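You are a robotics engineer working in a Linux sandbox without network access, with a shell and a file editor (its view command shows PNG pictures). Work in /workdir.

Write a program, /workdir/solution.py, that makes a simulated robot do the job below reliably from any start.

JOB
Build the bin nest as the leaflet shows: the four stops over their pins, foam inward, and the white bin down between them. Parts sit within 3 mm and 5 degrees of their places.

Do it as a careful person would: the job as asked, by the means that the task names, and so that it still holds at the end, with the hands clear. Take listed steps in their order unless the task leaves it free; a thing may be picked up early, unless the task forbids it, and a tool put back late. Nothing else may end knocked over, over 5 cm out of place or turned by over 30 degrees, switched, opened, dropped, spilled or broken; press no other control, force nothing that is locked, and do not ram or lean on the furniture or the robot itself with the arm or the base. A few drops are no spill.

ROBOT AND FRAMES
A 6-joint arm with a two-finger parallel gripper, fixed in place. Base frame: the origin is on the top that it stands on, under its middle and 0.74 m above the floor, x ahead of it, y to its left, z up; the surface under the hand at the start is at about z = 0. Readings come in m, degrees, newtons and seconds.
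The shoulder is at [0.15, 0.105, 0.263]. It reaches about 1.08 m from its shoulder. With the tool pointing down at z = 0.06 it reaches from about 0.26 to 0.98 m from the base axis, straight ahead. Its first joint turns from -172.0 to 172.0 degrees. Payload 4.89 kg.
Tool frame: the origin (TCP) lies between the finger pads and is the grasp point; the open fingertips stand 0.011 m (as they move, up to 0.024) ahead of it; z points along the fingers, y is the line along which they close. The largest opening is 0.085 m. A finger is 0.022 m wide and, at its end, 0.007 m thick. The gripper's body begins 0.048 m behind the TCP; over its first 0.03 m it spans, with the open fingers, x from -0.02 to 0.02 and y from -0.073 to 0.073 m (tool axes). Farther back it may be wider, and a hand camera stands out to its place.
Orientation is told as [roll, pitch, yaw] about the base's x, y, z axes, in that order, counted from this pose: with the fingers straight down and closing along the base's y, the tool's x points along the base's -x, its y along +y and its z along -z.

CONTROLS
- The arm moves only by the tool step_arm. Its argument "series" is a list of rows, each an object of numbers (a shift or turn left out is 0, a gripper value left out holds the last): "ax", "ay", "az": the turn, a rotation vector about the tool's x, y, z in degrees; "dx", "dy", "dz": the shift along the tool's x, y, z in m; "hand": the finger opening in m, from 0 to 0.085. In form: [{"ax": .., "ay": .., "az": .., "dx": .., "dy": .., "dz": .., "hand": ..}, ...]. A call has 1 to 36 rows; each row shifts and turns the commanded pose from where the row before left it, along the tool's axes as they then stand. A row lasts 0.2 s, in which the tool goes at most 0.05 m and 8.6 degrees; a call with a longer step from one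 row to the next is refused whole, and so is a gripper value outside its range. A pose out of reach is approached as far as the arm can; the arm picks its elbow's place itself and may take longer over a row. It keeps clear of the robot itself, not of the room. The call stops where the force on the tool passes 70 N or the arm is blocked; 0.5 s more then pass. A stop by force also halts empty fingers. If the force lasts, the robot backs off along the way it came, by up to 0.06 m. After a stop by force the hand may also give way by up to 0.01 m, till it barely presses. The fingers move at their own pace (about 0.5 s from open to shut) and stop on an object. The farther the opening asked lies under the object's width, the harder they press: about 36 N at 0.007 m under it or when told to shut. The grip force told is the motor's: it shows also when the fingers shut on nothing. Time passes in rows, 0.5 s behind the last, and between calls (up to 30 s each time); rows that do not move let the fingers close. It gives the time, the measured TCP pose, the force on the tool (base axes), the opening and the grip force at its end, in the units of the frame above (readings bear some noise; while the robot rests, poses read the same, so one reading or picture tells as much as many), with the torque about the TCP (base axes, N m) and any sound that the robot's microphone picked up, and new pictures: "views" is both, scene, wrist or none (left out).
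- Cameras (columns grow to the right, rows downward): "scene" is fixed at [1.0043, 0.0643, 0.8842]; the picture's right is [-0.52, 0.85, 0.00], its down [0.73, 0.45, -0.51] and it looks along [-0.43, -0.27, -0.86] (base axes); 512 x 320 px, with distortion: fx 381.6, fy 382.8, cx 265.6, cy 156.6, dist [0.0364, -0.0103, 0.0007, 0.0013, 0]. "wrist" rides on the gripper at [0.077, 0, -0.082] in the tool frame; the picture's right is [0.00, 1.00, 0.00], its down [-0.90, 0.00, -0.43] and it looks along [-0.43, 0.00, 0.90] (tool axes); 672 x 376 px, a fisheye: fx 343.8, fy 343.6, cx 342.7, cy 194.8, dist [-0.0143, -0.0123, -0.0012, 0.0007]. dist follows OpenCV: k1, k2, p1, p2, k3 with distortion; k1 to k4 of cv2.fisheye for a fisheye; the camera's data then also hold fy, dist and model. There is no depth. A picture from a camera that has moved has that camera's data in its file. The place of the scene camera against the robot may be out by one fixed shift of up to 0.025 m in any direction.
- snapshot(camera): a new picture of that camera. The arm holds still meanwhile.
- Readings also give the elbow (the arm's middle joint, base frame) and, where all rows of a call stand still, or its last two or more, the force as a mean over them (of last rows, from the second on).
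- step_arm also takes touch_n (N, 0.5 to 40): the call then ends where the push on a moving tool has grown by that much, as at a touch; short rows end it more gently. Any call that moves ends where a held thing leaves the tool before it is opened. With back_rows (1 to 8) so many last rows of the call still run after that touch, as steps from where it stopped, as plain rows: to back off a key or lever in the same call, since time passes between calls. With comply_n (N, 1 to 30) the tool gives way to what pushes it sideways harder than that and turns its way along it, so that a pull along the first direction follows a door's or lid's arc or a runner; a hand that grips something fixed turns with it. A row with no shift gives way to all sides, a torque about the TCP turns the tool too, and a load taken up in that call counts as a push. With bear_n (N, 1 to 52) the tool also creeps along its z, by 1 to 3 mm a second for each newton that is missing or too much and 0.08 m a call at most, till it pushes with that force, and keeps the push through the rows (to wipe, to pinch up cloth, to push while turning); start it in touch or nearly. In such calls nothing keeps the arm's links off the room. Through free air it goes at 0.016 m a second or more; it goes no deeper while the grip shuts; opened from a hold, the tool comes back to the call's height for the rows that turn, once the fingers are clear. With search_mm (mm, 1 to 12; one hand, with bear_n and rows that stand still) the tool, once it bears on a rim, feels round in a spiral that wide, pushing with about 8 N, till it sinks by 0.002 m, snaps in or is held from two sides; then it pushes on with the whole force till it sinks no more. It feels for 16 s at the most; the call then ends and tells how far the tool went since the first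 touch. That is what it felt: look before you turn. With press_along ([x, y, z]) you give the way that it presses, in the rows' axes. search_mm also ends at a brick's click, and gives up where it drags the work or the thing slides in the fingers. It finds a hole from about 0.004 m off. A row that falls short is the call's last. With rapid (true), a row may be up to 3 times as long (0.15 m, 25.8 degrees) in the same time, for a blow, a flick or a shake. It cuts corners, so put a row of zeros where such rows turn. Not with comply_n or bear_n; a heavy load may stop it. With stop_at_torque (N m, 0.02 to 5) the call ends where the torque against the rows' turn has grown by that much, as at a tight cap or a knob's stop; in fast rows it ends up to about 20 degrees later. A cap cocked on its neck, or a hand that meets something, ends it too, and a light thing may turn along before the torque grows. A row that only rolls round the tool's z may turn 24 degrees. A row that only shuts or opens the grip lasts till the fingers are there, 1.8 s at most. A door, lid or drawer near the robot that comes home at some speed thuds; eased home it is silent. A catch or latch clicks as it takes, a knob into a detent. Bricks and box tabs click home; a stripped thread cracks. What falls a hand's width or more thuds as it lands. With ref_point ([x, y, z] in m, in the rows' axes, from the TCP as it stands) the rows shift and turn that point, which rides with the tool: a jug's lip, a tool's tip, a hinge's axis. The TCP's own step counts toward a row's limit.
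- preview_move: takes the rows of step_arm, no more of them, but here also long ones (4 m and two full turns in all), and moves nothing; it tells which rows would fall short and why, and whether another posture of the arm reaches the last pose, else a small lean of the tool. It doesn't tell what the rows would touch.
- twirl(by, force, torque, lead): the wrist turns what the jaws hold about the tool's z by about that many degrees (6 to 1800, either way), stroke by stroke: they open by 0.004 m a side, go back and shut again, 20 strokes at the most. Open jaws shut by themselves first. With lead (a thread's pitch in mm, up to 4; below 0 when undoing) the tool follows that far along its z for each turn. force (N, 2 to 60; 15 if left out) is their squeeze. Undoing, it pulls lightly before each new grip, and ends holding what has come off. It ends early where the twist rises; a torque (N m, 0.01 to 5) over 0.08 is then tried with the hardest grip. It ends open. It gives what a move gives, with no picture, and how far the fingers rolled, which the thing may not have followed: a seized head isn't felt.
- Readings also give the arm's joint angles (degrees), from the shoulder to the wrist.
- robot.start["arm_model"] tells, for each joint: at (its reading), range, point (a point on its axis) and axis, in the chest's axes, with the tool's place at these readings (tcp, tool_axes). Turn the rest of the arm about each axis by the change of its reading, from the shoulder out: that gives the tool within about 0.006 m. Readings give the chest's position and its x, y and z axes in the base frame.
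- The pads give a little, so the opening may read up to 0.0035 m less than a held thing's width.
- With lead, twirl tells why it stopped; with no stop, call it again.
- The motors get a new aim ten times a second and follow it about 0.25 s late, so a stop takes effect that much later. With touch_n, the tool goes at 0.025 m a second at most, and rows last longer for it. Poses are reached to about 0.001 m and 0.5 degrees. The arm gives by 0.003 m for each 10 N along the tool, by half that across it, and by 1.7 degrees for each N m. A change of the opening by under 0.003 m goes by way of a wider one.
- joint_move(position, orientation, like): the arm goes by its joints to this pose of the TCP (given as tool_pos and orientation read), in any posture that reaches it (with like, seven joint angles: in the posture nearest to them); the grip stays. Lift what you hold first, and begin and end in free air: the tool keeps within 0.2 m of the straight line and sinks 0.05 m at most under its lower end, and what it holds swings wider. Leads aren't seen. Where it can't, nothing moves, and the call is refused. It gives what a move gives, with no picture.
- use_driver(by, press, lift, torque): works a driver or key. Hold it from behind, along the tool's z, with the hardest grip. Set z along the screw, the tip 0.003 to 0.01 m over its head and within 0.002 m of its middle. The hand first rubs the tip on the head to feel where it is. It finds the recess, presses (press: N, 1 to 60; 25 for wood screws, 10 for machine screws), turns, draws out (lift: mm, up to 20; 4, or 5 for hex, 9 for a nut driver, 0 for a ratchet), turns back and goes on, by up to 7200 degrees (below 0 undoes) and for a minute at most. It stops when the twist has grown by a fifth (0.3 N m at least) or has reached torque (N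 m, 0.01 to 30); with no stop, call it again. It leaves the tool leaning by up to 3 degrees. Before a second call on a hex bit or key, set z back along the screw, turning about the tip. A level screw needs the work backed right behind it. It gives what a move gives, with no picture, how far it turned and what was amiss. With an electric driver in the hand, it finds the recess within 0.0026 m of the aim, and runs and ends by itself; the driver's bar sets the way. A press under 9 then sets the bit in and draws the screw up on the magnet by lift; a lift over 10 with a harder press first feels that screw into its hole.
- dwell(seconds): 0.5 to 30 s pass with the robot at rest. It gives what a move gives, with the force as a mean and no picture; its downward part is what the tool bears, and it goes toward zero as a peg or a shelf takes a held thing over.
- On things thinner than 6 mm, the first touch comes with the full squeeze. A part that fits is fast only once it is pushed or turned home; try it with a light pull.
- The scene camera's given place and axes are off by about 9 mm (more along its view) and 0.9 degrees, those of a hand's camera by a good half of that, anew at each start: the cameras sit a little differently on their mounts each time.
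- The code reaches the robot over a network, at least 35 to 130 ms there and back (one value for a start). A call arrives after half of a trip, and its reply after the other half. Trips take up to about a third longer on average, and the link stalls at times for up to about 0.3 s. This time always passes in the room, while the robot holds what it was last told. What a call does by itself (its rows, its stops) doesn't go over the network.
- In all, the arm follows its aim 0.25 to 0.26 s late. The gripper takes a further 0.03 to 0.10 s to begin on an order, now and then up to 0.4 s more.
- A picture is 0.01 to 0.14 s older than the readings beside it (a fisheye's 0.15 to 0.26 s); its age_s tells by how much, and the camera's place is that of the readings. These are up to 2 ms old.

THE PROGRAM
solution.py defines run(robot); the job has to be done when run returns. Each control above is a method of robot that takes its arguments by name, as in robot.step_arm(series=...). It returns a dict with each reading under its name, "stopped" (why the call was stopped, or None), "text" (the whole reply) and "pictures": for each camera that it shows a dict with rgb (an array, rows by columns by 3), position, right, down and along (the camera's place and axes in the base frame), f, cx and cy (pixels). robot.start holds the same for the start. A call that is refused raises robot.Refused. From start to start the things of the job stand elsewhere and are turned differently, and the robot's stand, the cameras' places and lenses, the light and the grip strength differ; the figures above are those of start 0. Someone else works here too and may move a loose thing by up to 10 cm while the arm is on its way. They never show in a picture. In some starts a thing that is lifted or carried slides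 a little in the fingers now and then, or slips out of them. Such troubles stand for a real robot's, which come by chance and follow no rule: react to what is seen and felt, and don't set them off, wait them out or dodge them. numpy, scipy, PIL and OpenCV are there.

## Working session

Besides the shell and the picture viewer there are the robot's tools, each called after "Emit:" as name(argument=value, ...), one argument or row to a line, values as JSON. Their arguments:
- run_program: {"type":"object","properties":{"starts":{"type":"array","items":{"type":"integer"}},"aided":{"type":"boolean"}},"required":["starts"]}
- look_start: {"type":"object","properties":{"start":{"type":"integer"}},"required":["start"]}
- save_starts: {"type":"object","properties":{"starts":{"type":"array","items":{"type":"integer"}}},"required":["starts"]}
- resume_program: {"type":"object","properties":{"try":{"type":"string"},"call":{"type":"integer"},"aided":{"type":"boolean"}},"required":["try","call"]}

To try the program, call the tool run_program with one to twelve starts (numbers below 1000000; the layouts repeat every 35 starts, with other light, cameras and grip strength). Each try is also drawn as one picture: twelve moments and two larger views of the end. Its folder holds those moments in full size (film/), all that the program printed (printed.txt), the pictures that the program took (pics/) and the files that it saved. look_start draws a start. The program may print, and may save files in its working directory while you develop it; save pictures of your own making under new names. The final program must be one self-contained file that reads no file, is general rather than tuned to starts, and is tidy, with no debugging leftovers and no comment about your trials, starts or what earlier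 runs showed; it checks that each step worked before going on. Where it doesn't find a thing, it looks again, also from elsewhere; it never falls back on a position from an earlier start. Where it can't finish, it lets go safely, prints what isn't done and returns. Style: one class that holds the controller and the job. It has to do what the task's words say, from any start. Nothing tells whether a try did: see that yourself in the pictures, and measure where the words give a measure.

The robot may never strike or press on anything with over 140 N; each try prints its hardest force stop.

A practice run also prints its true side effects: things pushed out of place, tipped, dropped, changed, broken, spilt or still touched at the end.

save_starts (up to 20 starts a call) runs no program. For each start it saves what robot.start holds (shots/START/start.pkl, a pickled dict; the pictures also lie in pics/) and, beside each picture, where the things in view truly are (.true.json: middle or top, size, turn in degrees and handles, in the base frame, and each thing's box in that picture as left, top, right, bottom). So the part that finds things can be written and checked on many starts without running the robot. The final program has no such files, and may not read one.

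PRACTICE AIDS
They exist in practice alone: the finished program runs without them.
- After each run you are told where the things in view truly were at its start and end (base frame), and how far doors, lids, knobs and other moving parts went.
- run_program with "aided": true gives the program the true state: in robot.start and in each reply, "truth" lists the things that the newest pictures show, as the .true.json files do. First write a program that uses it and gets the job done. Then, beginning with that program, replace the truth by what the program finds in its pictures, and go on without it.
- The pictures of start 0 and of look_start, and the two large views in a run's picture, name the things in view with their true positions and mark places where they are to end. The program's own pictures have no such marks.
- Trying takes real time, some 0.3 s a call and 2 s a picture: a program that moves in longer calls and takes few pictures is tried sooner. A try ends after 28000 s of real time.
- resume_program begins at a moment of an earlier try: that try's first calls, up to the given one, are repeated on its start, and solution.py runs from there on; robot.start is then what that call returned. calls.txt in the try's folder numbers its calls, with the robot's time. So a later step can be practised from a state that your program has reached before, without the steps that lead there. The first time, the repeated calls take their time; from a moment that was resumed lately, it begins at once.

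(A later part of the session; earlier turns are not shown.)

Emit:
run_program(
  starts=[2100,2102,2103,2105,2106,2108,2109,2111,2112,2114,2115,2117],
)

```text
start 2100: the program ran to its end; ended at 343 s after 147 calls; force stops 0; side effects: none; picture: runs/036_start2100/film.png
truly, at the start (base frame, m): padded stop middle [0.714, -0.107, 0.017], turned -150.0 degrees; padded stop middle [0.869, -0.235, 0.017], turned -101.0 degrees; padded stop middle [0.758, -0.251, 0.017], turned 44.0 degrees; padded stop middle [0.342, -0.147, 0.017], turned 64.0 degrees; empty parts bin middle [0.241, -0.38, 0.033], turned -149.0 degrees; nest plate middle [0.55, -0.29, 0.012], turned 180.0 degrees
truly, at the end (base frame, m): padded stop middle [0.457, -0.29, 0.029], turned -180.0 degrees; padded stop middle [0.55, -0.38, 0.029], turned -90.0 degrees; padded stop middle [0.643, -0.29, 0.029], turned 0.0 degrees; padded stop middle [0.55, -0.2, 0.029], turned 90.0 degrees; empty parts bin middle [0.55, -0.291, 0.045], turned 0.0 degrees; nest plate middle [0.55, -0.29, 0.012], turned -180.0 degrees; leaflet middle [0.594, -0.626, 0.133], turned 178.0 degrees
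The bin nest is built.

start 2102: the program ran to its end; ended at 402 s after 143 calls; force stops 0; side effects: none; picture: runs/036_start2102/film.png
truly, at the start (base frame, m): padded stop middle [0.604, -0.088, 0.017], turned -155.0 degrees; padded stop middle [0.796, -0.307, 0.017], turned -107.0 degrees; padded stop middle [0.717, -0.323, 0.017], turned 133.0 degrees; padded stop middle [0.33, -0.118, 0.017], turned -11.0 degrees; empty parts bin middle [0.212, -0.367, 0.033], turned 154.0 degrees; nest plate middle [0.5, -0.29, 0.012], turned 180.0 degrees
truly, at the end (base frame, m): padded stop middle [0.407, -0.29, 0.029], turned 180.0 degrees; padded stop middle [0.5, -0.38, 0.029], turned -90.0 degrees; padded stop middle [0.5, -0.2, 0.029], turned 90.0 degrees; padded stop middle [0.593, -0.29, 0.029], turned 0.0 degrees; empty parts bin middle [0.499, -0.29, 0.045], turned 180.0 degrees; nest plate middle [0.5, -0.29, 0.012], turned -180.0 degrees; leaflet middle [0.607, -0.569, 0.133], turned -174.0 degrees
Setback: the stop is not where it was.
The bin nest is built.

start 2103: the program ran to its end; ended at 502 s after 194 calls; force stops 0; side effects: none; picture: runs/036_start2103/film.png
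truly, at the start (base frame, m): padded stop middle [0.148, 0.788, 0.017], turned -100.0 degrees; padded stop middle [0.321, 0.853, 0.017], turned 143.0 degrees; padded stop middle [0.365, 0.748, 0.017], turned -128.0 degrees; padded stop middle [0.156, 0.357, 0.017], turned 81.0 degrees; empty parts bin middle [0.363, 0.245, 0.033], turned -82.0 degrees; nest plate middle [0.29, 0.55, 0.012], turned -90.0 degrees
truly, at the end (base frame, m): padded stop middle [0.29, 0.457, 0.029], turned -90.0 degrees; padded stop middle [0.379, 0.55, 0.029], turned 0.0 degrees; padded stop middle [0.2, 0.55, 0.029], turned 180.0 degrees; padded stop middle [0.29, 0.643, 0.029], turned 90.0 degrees; empty parts bin middle [0.289, 0.551, 0.045], turned -90.0 degrees; nest plate middle [0.29, 0.55, 0.012], turned -90.0 degrees; leaflet middle [0.583, 0.445, 0.133], turned -92.0 degrees
Setback: the stop slipped out of the fingers.
The bin nest is built.

start 2105: the program ran to its end; ended at 333 s after 132 calls; force stops 0; side effects: none; picture: runs/036_start2105/film.png
truly, at the start (base frame, m): padded stop middle [0.695, -0.229, 0.017], turned -155.0 degrees; padded stop middle [0.788, -0.172, 0.017], turned -122.0 degrees; padded stop middle [0.704, -0.444, 0.017], turned -54.0 degrees; padded stop middle [0.418, -0.101, 0.017], turned -42.0 degrees; empty parts bin middle [0.217, -0.321, 0.033], turned 157.0 degrees; nest plate middle [0.5, -0.29, 0.012], turned 180.0 degrees; leaflet middle [0.573, -0.6, 0.133], turned 178.0 degrees
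truly, at the end (base frame, m): padded stop middle [0.407, -0.29, 0.029], turned -180.0 degrees; padded stop middle [0.593, -0.29, 0.029], turned 0.0 degrees; padded stop middle [0.5, -0.2, 0.029], turned 90.0 degrees; padded stop middle [0.5, -0.38, 0.029], turned -90.0 degrees; empty parts bin middle [0.5, -0.29, 0.045], turned -180.0 degrees; nest plate middle [0.5, -0.29, 0.012], turned -180.0 degrees; leaflet middle [0.573, -0.6, 0.133], turned 178.0 degrees
The bin nest is built.

start 2106: the program ran to its end; ended at 439 s after 164 calls; force stops 0; side effects: none; picture: runs/036_start2106/film.png
truly, at the start (base frame, m): padded stop middle [0.759, -0.072, 0.017], turned -162.0 degrees; padded stop middle [0.875, -0.184, 0.017], turned -113.0 degrees; padded stop middle [0.761, -0.147, 0.017], turned 168.0 degrees; padded stop middle [0.366, -0.007, 0.017], turned 52.0 degrees; empty parts bin middle [0.28, -0.271, 0.033], turned -157.0 degrees; nest plate middle [0.55, -0.19, 0.012], turned 180.0 degrees; leaflet middle [0.607, -0.473, 0.133], turned -178.0 degrees
truly, at the end (base frame, m): padded stop middle [0.457, -0.19, 0.029], turned 180.0 degrees; padded stop middle [0.55, -0.279, 0.029], turned -89.0 degrees; padded stop middle [0.643, -0.19, 0.029], turned 0.0 degrees; padded stop middle [0.55, -0.1, 0.029], turned 90.0 degrees; empty parts bin middle [0.55, -0.189, 0.045], turned -180.0 degrees; nest plate middle [0.55, -0.19, 0.012], turned -180.0 degrees; leaflet middle [0.607, -0.473, 0.133], turned -178.0 degrees
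Setback: the stop slipped out of the fingers.
Setback: the fingers did not get hold of the stop.
Setback: the bin slipped out of the fingers.
The bin nest is built.

start 2108: the program ran to its end; ended at 304 s after 127 calls; force stops 0; side effects: none; picture: runs/036_start2108/film.png
truly, at the start (base frame, m): padded stop middle [0.771, -0.216, 0.017], turned -148.0 degrees; padded stop middle [0.882, -0.241, 0.017], turned -64.0 degrees; padded stop middle [0.735, -0.391, 0.017], turned 110.0 degrees; padded stop middle [0.348, -0.167, 0.017], turned -30.0 degrees; empty parts bin middle [0.248, -0.355, 0.033], turned -160.0 degrees; leaflet middle [0.463, -0.614, 0.133], turned -176.0 degrees
truly, at the end (base frame, m): padded stop middle [0.457, -0.29, 0.029], turned 180.0 degrees; padded stop middle [0.55, -0.379, 0.029], turned -90.0 degrees; padded stop middle [0.55, -0.2, 0.029], turned 90.0 degrees; padded stop middle [0.643, -0.29, 0.029], turned 0.0 degrees; empty parts bin middle [0.55, -0.29, 0.045], turned 180.0 degrees; nest plate middle [0.55, -0.29, 0.012], turned -180.0 degrees; leaflet middle [0.463, -0.614, 0.133], turned -176.0 degrees
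Setback: the stop is not where it was.
The bin nest is built.

start 2109: the program ran to its end; ended at 393 s after 163 calls; force stops 0; side effects: none; picture: runs/036_start2109/film.png
truly, at the start (base frame, m): padded stop middle [0.636, -0.097, 0.017], turned -137.0 degrees; padded stop middle [0.749, -0.236, 0.017], turned 22.0 degrees; padded stop middle [0.784, -0.33, 0.017], turned 145.0 degrees; padded stop middle [0.42, -0.105, 0.017], turned 0.0 degrees; empty parts bin middle [0.3, -0.364, 0.033], turned 177.0 degrees; nest plate middle [0.55, -0.29, 0.012], turned 180.0 degrees; leaflet middle [0.6, -0.556, 0.133], turned 177.0 degrees
truly, at the end (base frame, m): padded stop middle [0.457, -0.29, 0.029], turned 180.0 degrees; padded stop middle [0.55, -0.2, 0.029], turned 90.0 degrees; padded stop middle [0.551, -0.379, 0.029], turned -92.0 degrees; padded stop middle [0.644, -0.29, 0.029], turned 0.0 degrees; empty parts bin middle [0.551, -0.29, 0.045], turned 180.0 degrees; nest plate middle [0.55, -0.29, 0.012], turned -180.0 degrees; leaflet middle [0.6, -0.556, 0.133], turned 177.0 degrees
Setback: the stop slipped out of the fingers.
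Setback: the stop slipped out of the fingers.
Setback: the stop slipped out of the fingers.
The bin nest is built.

start 2111: the program ran to its end; ended at 433 s after 161 calls; force stops 0; side effects: none; picture: runs/036_start2111/film.png
truly, at the start (base frame, m): padded stop middle [0.083, 0.638, 0.017], turned -104.0 degrees; padded stop middle [0.118, 0.8, 0.017], turned 33.0 degrees; padded stop middle [0.373, 0.798, 0.017], turned 139.0 degrees; padded stop middle [0.22, 0.287, 0.017], turned 102.0 degrees; empty parts bin middle [0.394, 0.25, 0.033], turned -63.0 degrees; nest plate middle [0.29, 0.55, 0.012], turned -90.0 degrees; leaflet middle [0.593, 0.635, 0.133], turned -96.0 degrees
truly, at the end (base frame, m): padded stop middle [0.289, 0.457, 0.029], turned -90.0 degrees; padded stop middle [0.379, 0.55, 0.029], turned 0.0 degrees; padded stop middle [0.29, 0.643, 0.029], turned 90.0 degrees; padded stop middle [0.2, 0.55, 0.029], turned 180.0 degrees; empty parts bin middle [0.289, 0.55, 0.045], turned -90.0 degrees; nest plate middle [0.29, 0.55, 0.012], turned -90.0 degrees; leaflet middle [0.593, 0.635, 0.133], turned -96.0 degrees
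Setback: the bin slipped out of the fingers.
Setback: the fingers did not get hold of the bin.
The bin nest is built.

start 2112: the program ran to its end; ended at 300 s after 117 calls; force stops 0; side effects: none; picture: runs/036_start2112/film.png
truly, at the start (base frame, m): padded stop middle [0.734, -0.092, 0.017], turned -133.0 degrees; padded stop middle [0.809, -0.197, 0.017], turned 52.0 degrees; padded stop middle [0.744, -0.282, 0.017], turned -147.0 degrees; padded stop middle [0.433, -0.119, 0.017], turned -11.0 degrees; empty parts bin middle [0.289, -0.357, 0.033], turned -140.0 degrees; leaflet middle [0.562, -0.622, 0.133], turned 179.0 degrees; nest plate middle [0.55, -0.29, 0.012], turned 180.0 degrees
truly, at the end (base frame, m): padded stop middle [0.55, -0.38, 0.029], turned -90.0 degrees; padded stop middle [0.55, -0.2, 0.029], turned 90.0 degrees; padded stop middle [0.457, -0.29, 0.029], turned -179.0 degrees; padded stop middle [0.643, -0.29, 0.029], turned 0.0 degrees; empty parts bin middle [0.551, -0.29, 0.045], turned -180.0 degrees; nest plate middle [0.55, -0.29, 0.012], turned 180.0 degrees; leaflet middle [0.562, -0.622, 0.133], turned 179.0 degrees
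The bin nest is built.

start 2114: the program ran to its end; ended at 325 s after 147 calls; force stops 0; side effects: none; picture: runs/036_start2114/film.png
truly, at the start (base frame, m): padded stop middle [0.182, 0.738, 0.017], turned -62.0 degrees; padded stop middle [0.165, 0.874, 0.017], turned -65.0 degrees; padded stop middle [0.301, 0.816, 0.017], turned -143.0 degrees; padded stop middle [0.224, 0.253, 0.017], turned -118.0 degrees; empty parts bin middle [0.345, 0.268, 0.033], turned -80.0 degrees; nest plate middle [0.29, 0.55, 0.012], turned -90.0 degrees; leaflet middle [0.557, 0.458, 0.133], turned -86.0 degrees
truly, at the end (base frame, m): padded stop middle [0.29, 0.457, 0.029], turned -90.0 degrees; padded stop middle [0.379, 0.55, 0.029], turned 0.0 degrees; padded stop middle [0.29, 0.643, 0.029], turned 90.0 degrees; padded stop middle [0.2, 0.55, 0.029], turned -180.0 degrees; empty parts bin middle [0.29, 0.55, 0.045], turned -90.0 degrees; nest plate middle [0.29, 0.55, 0.012], turned -90.0 degrees; leaflet middle [0.557, 0.458, 0.133], turned -86.0 degrees
The bin nest is built.

start 2115: the program ran to its end; ended at 427 s after 187 calls; force stops 0; side effects: none; picture: runs/036_start2115/film.png
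truly, at the start (base frame, m): padded stop middle [0.245, 0.747, 0.017], turned -80.0 degrees; padded stop middle [0.256, 0.882, 0.017], turned 1.0 degrees; padded stop middle [0.388, 0.787, 0.017], turned 27.0 degrees; padded stop middle [0.117, 0.337, 0.017], turned -31.0 degrees; empty parts bin middle [0.334, 0.234, 0.033], turned -132.0 degrees; leaflet middle [0.567, 0.479, 0.133], turned -94.0 degrees; nest plate middle [0.29, 0.55, 0.012], turned -90.0 degrees
truly, at the end (base frame, m): padded stop middle [0.29, 0.457, 0.029], turned -90.0 degrees; padded stop middle [0.29, 0.643, 0.029], turned 90.0 degrees; padded stop middle [0.379, 0.55, 0.029], turned 0.0 degrees; padded stop middle [0.2, 0.55, 0.029], turned -180.0 degrees; empty parts bin middle [0.29, 0.55, 0.045], turned -90.0 degrees; nest plate middle [0.29, 0.55, 0.012], turned -90.0 degrees; leaflet middle [0.567, 0.479, 0.133], turned -94.0 degrees
Setback: the stop is not where it was.
Setback: the stop slipped out of the fingers.
Setback: the stop slipped out of the fingers.
The bin nest is built.

start 2117: the program ran to its end; ended at 302 s after 127 calls; force stops 0; side effects: none; picture: runs/036_start2117/film.png
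truly, at the start (base frame, m): padded stop middle [0.789, -0.214, 0.017], turned -171.0 degrees; padded stop middle [0.914, -0.221, 0.017], turned -100.0 degrees; padded stop middle [0.811, -0.282, 0.017], turned 143.0 degrees; padded stop middle [0.334, -0.164, 0.017], turned 1.0 degrees; empty parts bin middle [0.269, -0.346, 0.033], turned -139.0 degrees; nest plate middle [0.55, -0.29, 0.012], turned 180.0 degrees
truly, at the end (base frame, m): padded stop middle [0.457, -0.29, 0.029], turned 180.0 degrees; padded stop middle [0.55, -0.38, 0.029], turned -90.0 degrees; padded stop middle [0.55, -0.2, 0.029], turned 90.0 degrees; padded stop middle [0.643, -0.29, 0.029], turned 0.0 degrees; empty parts bin middle [0.551, -0.29, 0.045], turned 180.0 degrees; nest plate middle [0.55, -0.29, 0.012], turned -180.0 degrees; leaflet middle [0.647, -0.553, 0.133], turned 176.0 degrees
The bin nest is built.
```

Emit:
run_program(
  starts=[2118,2120,2122,2123,2125,2126,2128,2129,2131,2132,2134],
)

```text
start 2118: the program ran to its end; ended at 366 s after 140 calls; force stops 0; side effects: none; picture: runs/037_start2118/film.png
truly, at the start (base frame, m): padded stop middle [0.263, -0.352, 0.017], turned -59.0 degrees; padded stop middle [0.315, -0.268, 0.017], turned 137.0 degrees; padded stop middle [0.35, -0.344, 0.017], turned 20.0 degrees; padded stop middle [0.159, -0.777, 0.017], turned 49.0 degrees; empty parts bin middle [0.363, -0.845, 0.033], turned -111.0 degrees
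truly, at the end (base frame, m): padded stop middle [0.29, -0.643, 0.029], turned -90.0 degrees; padded stop middle [0.29, -0.457, 0.029], turned 90.0 degrees; padded stop middle [0.38, -0.55, 0.029], turned 0.0 degrees; padded stop middle [0.201, -0.55, 0.029], turned 180.0 degrees; empty parts bin middle [0.29, -0.55, 0.045], turned -90.0 degrees; nest plate middle [0.29, -0.55, 0.012], turned -90.0 degrees; leaflet middle [0.591, -0.435, 0.133], turned -79.0 degrees
Setback: the fingers did not get hold of the stop.
The bin nest is built.

start 2120: the program ran to its end; ended at 636 s after 239 calls; force stops 0; side effects: none; picture: runs/037_start2120/film.png
truly, at the start (base frame, m): padded stop middle [0.318, -0.133, 0.017], turned 7.0 degrees; padded stop middle [0.361, -0.061, 0.017], turned 48.0 degrees; padded stop middle [0.459, 0.026, 0.017], turned -79.0 degrees; padded stop middle [0.565, -0.431, 0.017], turned 96.0 degrees; empty parts bin middle [0.84, -0.385, 0.033], turned -40.0 degrees
truly, at the end (base frame, m): padded stop middle [0.657, -0.121, 0.029], turned 45.0 degrees; padded stop middle [0.53, -0.247, 0.029], turned -135.0 degrees; padded stop middle [0.66, -0.249, 0.029], turned -45.0 degrees; padded stop middle [0.528, -0.118, 0.029], turned 135.0 degrees; empty parts bin middle [0.594, -0.184, 0.045], turned -45.0 degrees; nest plate middle [0.594, -0.184, 0.012], turned -45.0 degrees; leaflet middle [0.797, -0.025, 0.133], turned -45.0 degrees
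Setback: the stop slipped out of the fingers.
Setback: the stop slipped out of the fingers.
Setback: the bin slipped out of the fingers.
The bin nest is built.

start 2122: the program ran to its end; ended at 410 s after 171 calls; force stops 0; side effects: none; picture: runs/037_start2122/film.png
truly, at the start (base frame, m): padded stop middle [0.118, 0.751, 0.017], turned -146.0 degrees; padded stop middle [0.276, 0.91, 0.017], turned 25.0 degrees; padded stop middle [0.229, 0.76, 0.017], turned -152.0 degrees; padded stop middle [0.118, 0.365, 0.017], turned 177.0 degrees; empty parts bin middle [0.322, 0.237, 0.033], turned -110.0 degrees; leaflet middle [0.564, 0.58, 0.133], turned -89.0 degrees
truly, at the end (base frame, m): padded stop middle [0.29, 0.644, 0.029], turned 90.0 degrees; padded stop middle [0.379, 0.55, 0.029], turned 0.0 degrees; padded stop middle [0.2, 0.55, 0.029], turned -180.0 degrees; padded stop middle [0.29, 0.457, 0.029], turned -90.0 degrees; empty parts bin middle [0.29, 0.551, 0.045], turned -90.0 degrees; nest plate middle [0.29, 0.55, 0.012], turned -90.0 degrees; leaflet middle [0.564, 0.58, 0.133], turned -89.0 degrees
Setback: the stop slipped out of the fingers.
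The bin nest is built.

start 2123: the program ran to its end; ended at 331 s after 135 calls; force stops 0; side effects: none; picture: runs/037_start2123/film.png
truly, at the start (base frame, m): padded stop middle [0.743, -0.027, 0.017], turned 80.0 degrees; padded stop middle [0.853, -0.171, 0.017], turned -105.0 degrees; padded stop middle [0.739, -0.284, 0.017], turned 140.0 degrees; padded stop middle [0.324, -0.157, 0.017], turned -40.0 degrees; empty parts bin middle [0.242, -0.308, 0.033], turned -154.0 degrees; nest plate middle [0.55, -0.24, 0.012], turned 180.0 degrees
truly, at the end (base frame, m): padded stop middle [0.457, -0.24, 0.029], turned -180.0 degrees; padded stop middle [0.55, -0.329, 0.029], turned -90.0 degrees; padded stop middle [0.55, -0.15, 0.029], turned 90.0 degrees; padded stop middle [0.643, -0.24, 0.029], turned 0.0 degrees; empty parts bin middle [0.551, -0.24, 0.045], turned 180.0 degrees; nest plate middle [0.55, -0.24, 0.012], turned 180.0 degrees; leaflet middle [0.478, -0.535, 0.133], turned 178.0 degrees
The bin nest is built.

start 2125: the program ran to its end; ended at 300 s after 126 calls; force stops 0; side effects: none; picture: runs/037_start2125/film.png
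truly, at the start (base frame, m): padded stop middle [0.686, -0.079, 0.017], turned -155.0 degrees; padded stop middle [0.856, -0.139, 0.017], turned -46.0 degrees; padded stop middle [0.744, -0.246, 0.017], turned 153.0 degrees; padded stop middle [0.339, -0.229, 0.017], turned -45.0 degrees; empty parts bin middle [0.247, -0.34, 0.033], turned 179.0 degrees; nest plate middle [0.55, -0.29, 0.012], turned 180.0 degrees; leaflet middle [0.558, -0.589, 0.133], turned 169.0 degrees
truly, at the end (base frame, m): padded stop middle [0.457, -0.29, 0.029], turned -180.0 degrees; padded stop middle [0.55, -0.379, 0.029], turned -90.0 degrees; padded stop middle [0.55, -0.2, 0.029], turned 90.0 degrees; padded stop middle [0.643, -0.29, 0.029], turned 0.0 degrees; empty parts bin middle [0.55, -0.289, 0.045], turned 180.0 degrees; nest plate middle [0.55, -0.29, 0.012], turned -180.0 degrees; leaflet middle [0.558, -0.589, 0.133], turned 169.0 degrees
The bin nest is built.

start 2126: the program ran to its end; ended at 373 s after 148 calls; force stops 0; side effects: none; picture: runs/037_start2126/film.png
truly, at the start (base frame, m): padded stop middle [0.101, 0.685, 0.017], turned -87.0 degrees; padded stop middle [0.169, 0.759, 0.017], turned 2.0 degrees; padded stop middle [0.334, 0.818, 0.017], turned -175.0 degrees; padded stop middle [0.076, 0.377, 0.017], turned 51.0 degrees; empty parts bin middle [0.382, 0.267, 0.033], turned -70.0 degrees; nest plate middle [0.29, 0.55, 0.012], turned -90.0 degrees; leaflet middle [0.586, 0.486, 0.133], turned -87.0 degrees
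truly, at the end (base frame, m): padded stop middle [0.2, 0.55, 0.029], turned -180.0 degrees; padded stop middle [0.38, 0.55, 0.029], turned 0.0 degrees; padded stop middle [0.29, 0.643, 0.029], turned 90.0 degrees; padded stop middle [0.29, 0.457, 0.029], turned -90.0 degrees; empty parts bin middle [0.29, 0.551, 0.045], turned -90.0 degrees; nest plate middle [0.29, 0.55, 0.012], turned -90.0 degrees; leaflet middle [0.586, 0.486, 0.133], turned -87.0 degrees
Setback: the stop slipped out of the fingers.
The bin nest is built.

start 2128: the program ran to its end; ended at 462 s after 167 calls; force stops 0; side effects: none; picture: runs/037_start2128/film.png
truly, at the start (base frame, m): padded stop middle [0.747, -0.148, 0.017], turned 175.0 degrees; padded stop middle [0.906, -0.356, 0.017], turned -89.0 degrees; padded stop middle [0.793, -0.407, 0.017], turned 180.0 degrees; padded stop middle [0.317, -0.238, 0.017], turned 27.0 degrees; empty parts bin middle [0.29, -0.384, 0.033], turned -132.0 degrees; leaflet middle [0.517, -0.631, 0.133], turned 179.0 degrees
truly, at the end (base frame, m): padded stop middle [0.457, -0.29, 0.029], turned -180.0 degrees; padded stop middle [0.643, -0.29, 0.029], turned 0.0 degrees; padded stop middle [0.55, -0.379, 0.029], turned -90.0 degrees; padded stop middle [0.55, -0.2, 0.029], turned 90.0 degrees; empty parts bin middle [0.549, -0.29, 0.045], turned 0.0 degrees; nest plate middle [0.55, -0.29, 0.012], turned 180.0 degrees; leaflet middle [0.517, -0.631, 0.133], turned 179.0 degrees
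Setback: the stop slipped out of the fingers.
Setback: the stop slipped out of the fingers.
Setback: the stop is not where it was.
The bin nest is built.

start 2129: the program ran to its end; ended at 334 s after 145 calls; force stops 0; side effects: none; picture: runs/037_start2129/film.png
truly, at the start (base frame, m): padded stop middle [0.792, -0.15, 0.017], turned -151.0 degrees; padded stop middle [0.89, -0.252, 0.017], turned -87.0 degrees; padded stop middle [0.746, -0.32, 0.017], turned 144.0 degrees; padded stop middle [0.336, -0.231, 0.017], turned -22.0 degrees; empty parts bin middle [0.288, -0.353, 0.033], turned 160.0 degrees; leaflet middle [0.46, -0.566, 0.133], turned 177.0 degrees
truly, at the end (base frame, m): padded stop middle [0.457, -0.29, 0.029], turned -180.0 degrees; padded stop middle [0.55, -0.38, 0.029], turned -90.0 degrees; padded stop middle [0.55, -0.2, 0.029], turned 90.0 degrees; padded stop middle [0.643, -0.29, 0.029], turned 0.0 degrees; empty parts bin middle [0.551, -0.29, 0.045], turned 180.0 degrees; nest plate middle [0.55, -0.29, 0.012], turned -180.0 degrees; leaflet middle [0.46, -0.566, 0.133], turned 177.0 degrees
The bin nest is built.

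start 2131: the program ran to its end; ended at 325 s after 136 calls; force stops 0; side effects: none; picture: runs/037_start2131/film.png
truly, at the start (base frame, m): padded stop middle [0.311, -0.168, 0.017], turned -74.0 degrees; padded stop middle [0.372, 0.035, 0.017], turned 36.0 degrees; padded stop middle [0.439, -0.034, 0.017], turned 24.0 degrees; padded stop middle [0.628, -0.463, 0.017], turned -56.0 degrees; empty parts bin middle [0.854, -0.336, 0.033], turned -50.0 degrees; nest plate middle [0.594, -0.184, 0.012], turned -45.0 degrees
truly, at the end (base frame, m): padded stop middle [0.531, -0.248, 0.029], turned -135.0 degrees; padded stop middle [0.657, -0.121, 0.029], turned 45.0 degrees; padded stop middle [0.529, -0.118, 0.029], turned 135.0 degrees; padded stop middle [0.66, -0.25, 0.029], turned -45.0 degrees; empty parts bin middle [0.595, -0.184, 0.045], turned -45.0 degrees; nest plate middle [0.594, -0.184, 0.012], turned -45.0 degrees; leaflet middle [0.797, 0.042, 0.133], turned -45.0 degrees
The bin nest is built.

start 2132: the program ran to its end; ended at 357 s after 135 calls; force stops 0; side effects: none; picture: runs/037_start2132/film.png
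truly, at the start (base frame, m): padded stop middle [0.371, -0.234, 0.017], turned 134.0 degrees; padded stop middle [0.351, 0.083, 0.017], turned 55.0 degrees; padded stop middle [0.415, -0.005, 0.017], turned -56.0 degrees; padded stop middle [0.585, -0.477, 0.017], turned 40.0 degrees; empty parts bin middle [0.865, -0.341, 0.033], turned -34.0 degrees; nest plate middle [0.594, -0.184, 0.012], turned -45.0 degrees; leaflet middle [0.794, 0.063, 0.133], turned -41.0 degrees
truly, at the end (base frame, m): padded stop middle [0.528, -0.118, 0.029], turned 135.0 degrees; padded stop middle [0.53, -0.247, 0.029], turned -135.0 degrees; padded stop middle [0.66, -0.25, 0.029], turned -45.0 degrees; padded stop middle [0.657, -0.121, 0.029], turned 45.0 degrees; empty parts bin middle [0.594, -0.185, 0.045], turned -45.0 degrees; nest plate middle [0.594, -0.184, 0.012], turned -45.0 degrees; leaflet middle [0.794, 0.063, 0.133], turned -41.0 degrees
Setback: the stop is not where it was.
The bin nest is built.

start 2134: the program ran to its end; ended at 308 s after 121 calls; force stops 0; side effects: none; picture: runs/037_start2134/film.png
truly, at the start (base frame, m): padded stop middle [0.68, 0.004, 0.017], turned -139.0 degrees; padded stop middle [0.803, -0.076, 0.017], turned -79.0 degrees; padded stop middle [0.81, -0.174, 0.017], turned 154.0 degrees; padded stop middle [0.37, 0.019, 0.017], turned -179.0 degrees; empty parts bin middle [0.273, -0.261, 0.033], turned 160.0 degrees; leaflet middle [0.623, -0.525, 0.133], turned 179.0 degrees; nest plate middle [0.55, -0.19, 0.012], turned 180.0 degrees
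truly, at the end (base frame, m): padded stop middle [0.55, -0.1, 0.029], turned 90.0 degrees; padded stop middle [0.55, -0.28, 0.029], turned -90.0 degrees; padded stop middle [0.643, -0.19, 0.029], turned 0.0 degrees; padded stop middle [0.457, -0.19, 0.029], turned 180.0 degrees; empty parts bin middle [0.55, -0.19, 0.045], turned 180.0 degrees; nest plate middle [0.55, -0.19, 0.012], turned -180.0 degrees; leaflet middle [0.623, -0.525, 0.133], turned 179.0 degrees
The bin nest is built.
```

```bash
cd /workdir && md5sum solution.py && for d in runs/035_* runs/036_* runs/037_*; do cat $d/printed.txt; done | sort | uniq -c; echo; echo "tries with slips:"; grep -l "slipped" runs/03[567]_*/printed.txt | wc -l; echo "tries with missed grasp:"; grep -l "did not get hold" runs/03[567]_*/printed.txt | wc -l; echo "tries with not where it was:"; grep -l "not where it was" runs/03[567]_*/printed.txt | wc -l; echo "any setback:"; grep -l "Setback" runs/03[567]_*/printed.txt | wc -l; ls -d runs/03[567]_* | wc -l; echo; grep -n -E "^class |^def |^import|^from" solution.py; echo; grep -n -i -E "start [0-9]|trial|earlier run|tried|TODO|XXX" solution.py; grep -n "print(" solution.py
```

```text
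eb3360f559adf4715ade8be1fddde41a  solution.py
      4 Setback: the bin slipped out of the fingers.
      2 Setback: the fingers did not get hold of the bin.
      3 Setback: the fingers did not get hold of the stop.
      7 Setback: the stop is not where it was.
     15 Setback: the stop slipped out of the fingers.
     35 The bin nest is built.

tries with slips:
11
tries with missed grasp:
5
tries with not where it was:
7
any setback:
19
35

7:from contextlib import suppress
8:from itertools import product
9:from types import SimpleNamespace
11:import cv2
12:import numpy as np
13:from numpy.linalg import inv, norm
14:from scipy.optimize import least_squares
15:from scipy.spatial.transform import Rotation
20:def shift(x=0.0, y=0.0, z=0.0):
26:def turn(x=0.0, y=0.0, z=0.0):
33:def turn_of(pose):
37:def about(point, rotation):
42:def placed(pose, points):
46:def gap(a, b):
51:def heading(vector):
55:def levelled(pose):
60:def ramp(value, low, high):
64:def changed(record, **fields):
68:def line(start, goal, stride, swing):
80:def prism(profile, y0, y1):
92:def box(x0, x1, y0, y1, z0, z1):
96:def placed_solids(pose, solids):
105:def solids_of(things, without=None):
109:def distance(points, solids):
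117:def swollen(solids, margin):
121:def clearance(balls, solids):
126:def rise_over(balls, solids):
138:def hidden(points, eye, solids):
151:def loop(corners):
155:def rectangle(length, width, z):
159:def circle(x, z, radius):
164:def wire(profile, width):
170:def along_edges(edges, spacing):
180:def grid(xs, ys, zs):
184:def shape(solids, edges, spacing, patches=(), **traits):
195:def grips(pinch, width, pitches, backs, cost, flip_cost):
271:def on_leaflet(x, z):
292:def lying_pose(down):
300:def rest_of(thing, pose):
307:def camera_pose(picture):
314:def make_view(picture, pose, fingers=()):
349:def project(view, points):
366:def ground(view, pixels, z):
377:def sample(image, pixels):
386:def in_view(view, points, solids=()):
390:def blank_out(view, solids):
398:def scan(views, probes, middle, span, cell, yaws):
425:def pixel_rates(view, points):
431:def trace(view, thing, pose):
444:def edge_strength(view, slope):
448:def edge_offsets(view, pixels, normals, reach):
464:def refine(views, thing, pose, leeway, axes=np.eye(3), pivot=np.zeros(3), reaches=(6, 4, 3, 2, 1.5, 1.5)):
494:def colour_scores(view, thing, pose, offsets):
506:def quality(views, thing, pose):
519:def edge_maps(view):
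536:def shortlist(view, thing, poses, offsets, count):
549:def best_of(views, thing, poses, leeway, **options):
562:def foam_spots(view):
578:def laid_flat(thing, pose, floor, eye):
589:def fit_lying(view, thing, poses, floor):
598:def fit_stop(view, spot, floor, downs):
609:def fit_plate(views, pose, leeway=LYING_FLAT):
615:def scan_for_rim(view, plane, span, cell, yaws):
621:def bin_guesses(view):
633:def fit_held(view, thing, tool, in_hand):
647:def pin_tip(view, pixel):
659:def sight_pins(view, plate):
667:def calibrate(views, mount, plate):
693:def fit_leaflet(views, pose):
710:def fingertip(opening):
715:def finger_solids(opening):
724:def hand_balls(opening):
740:def placed_balls(pose, balls):
744:def arm_plane(position, axis):
753:def rolled(position, axis, roll):
761:def posture(tool):
779:def sweep(start, goal, corners=()):
793:def tilt(pose):
798:def awkwardness(tool):
820:class BinNestBuilder:
1362:def run(robot):

1351:                print(f'Setback: {setback}.')
1359:        print(f'Not done: {" and ".join(missing)}.' if missing else 'The bin nest is built.')
```

View /workdir/runs/037_start2120/film.png

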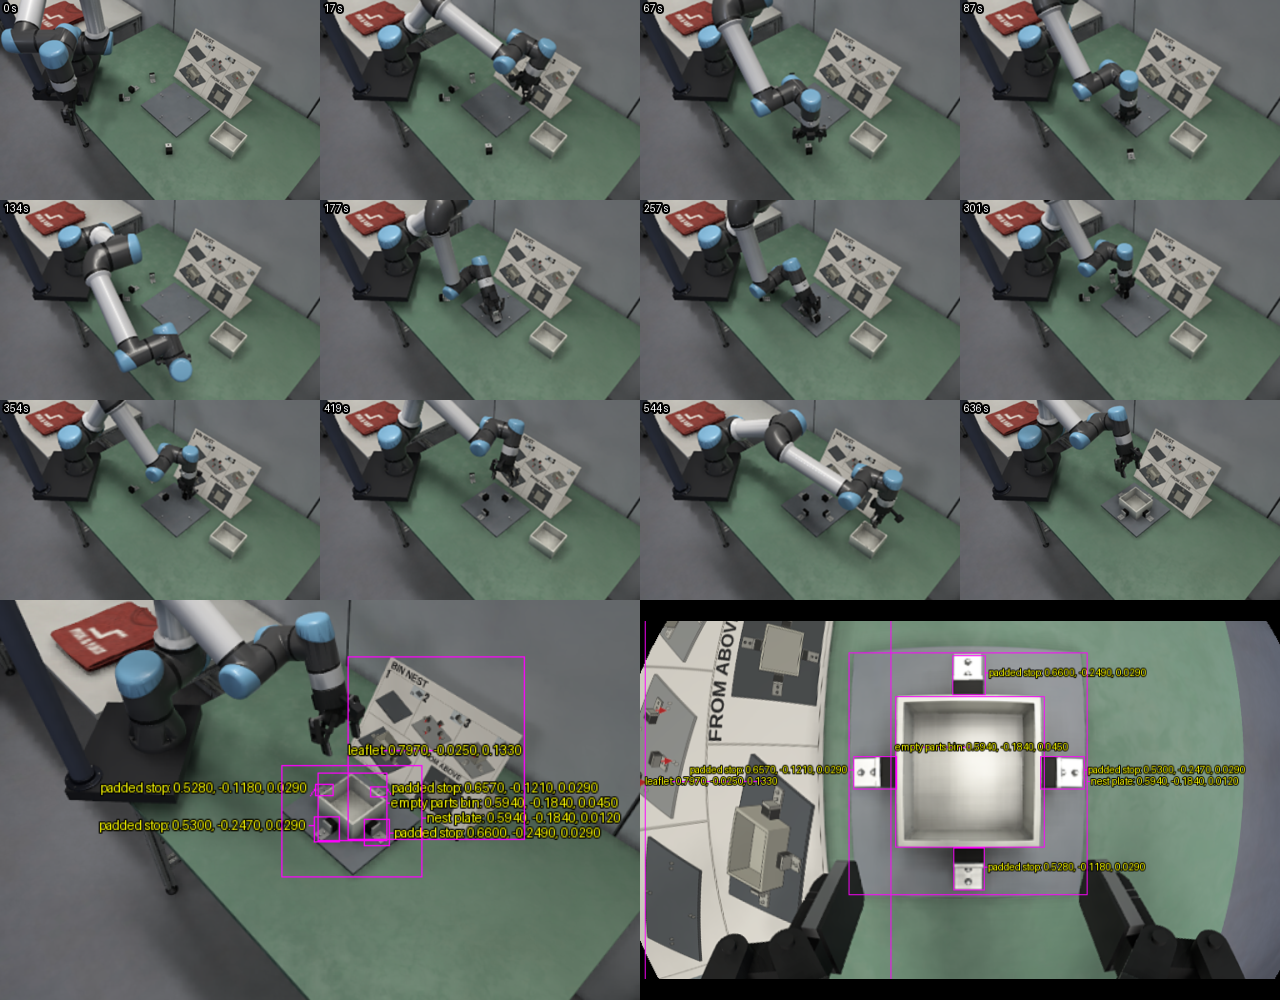

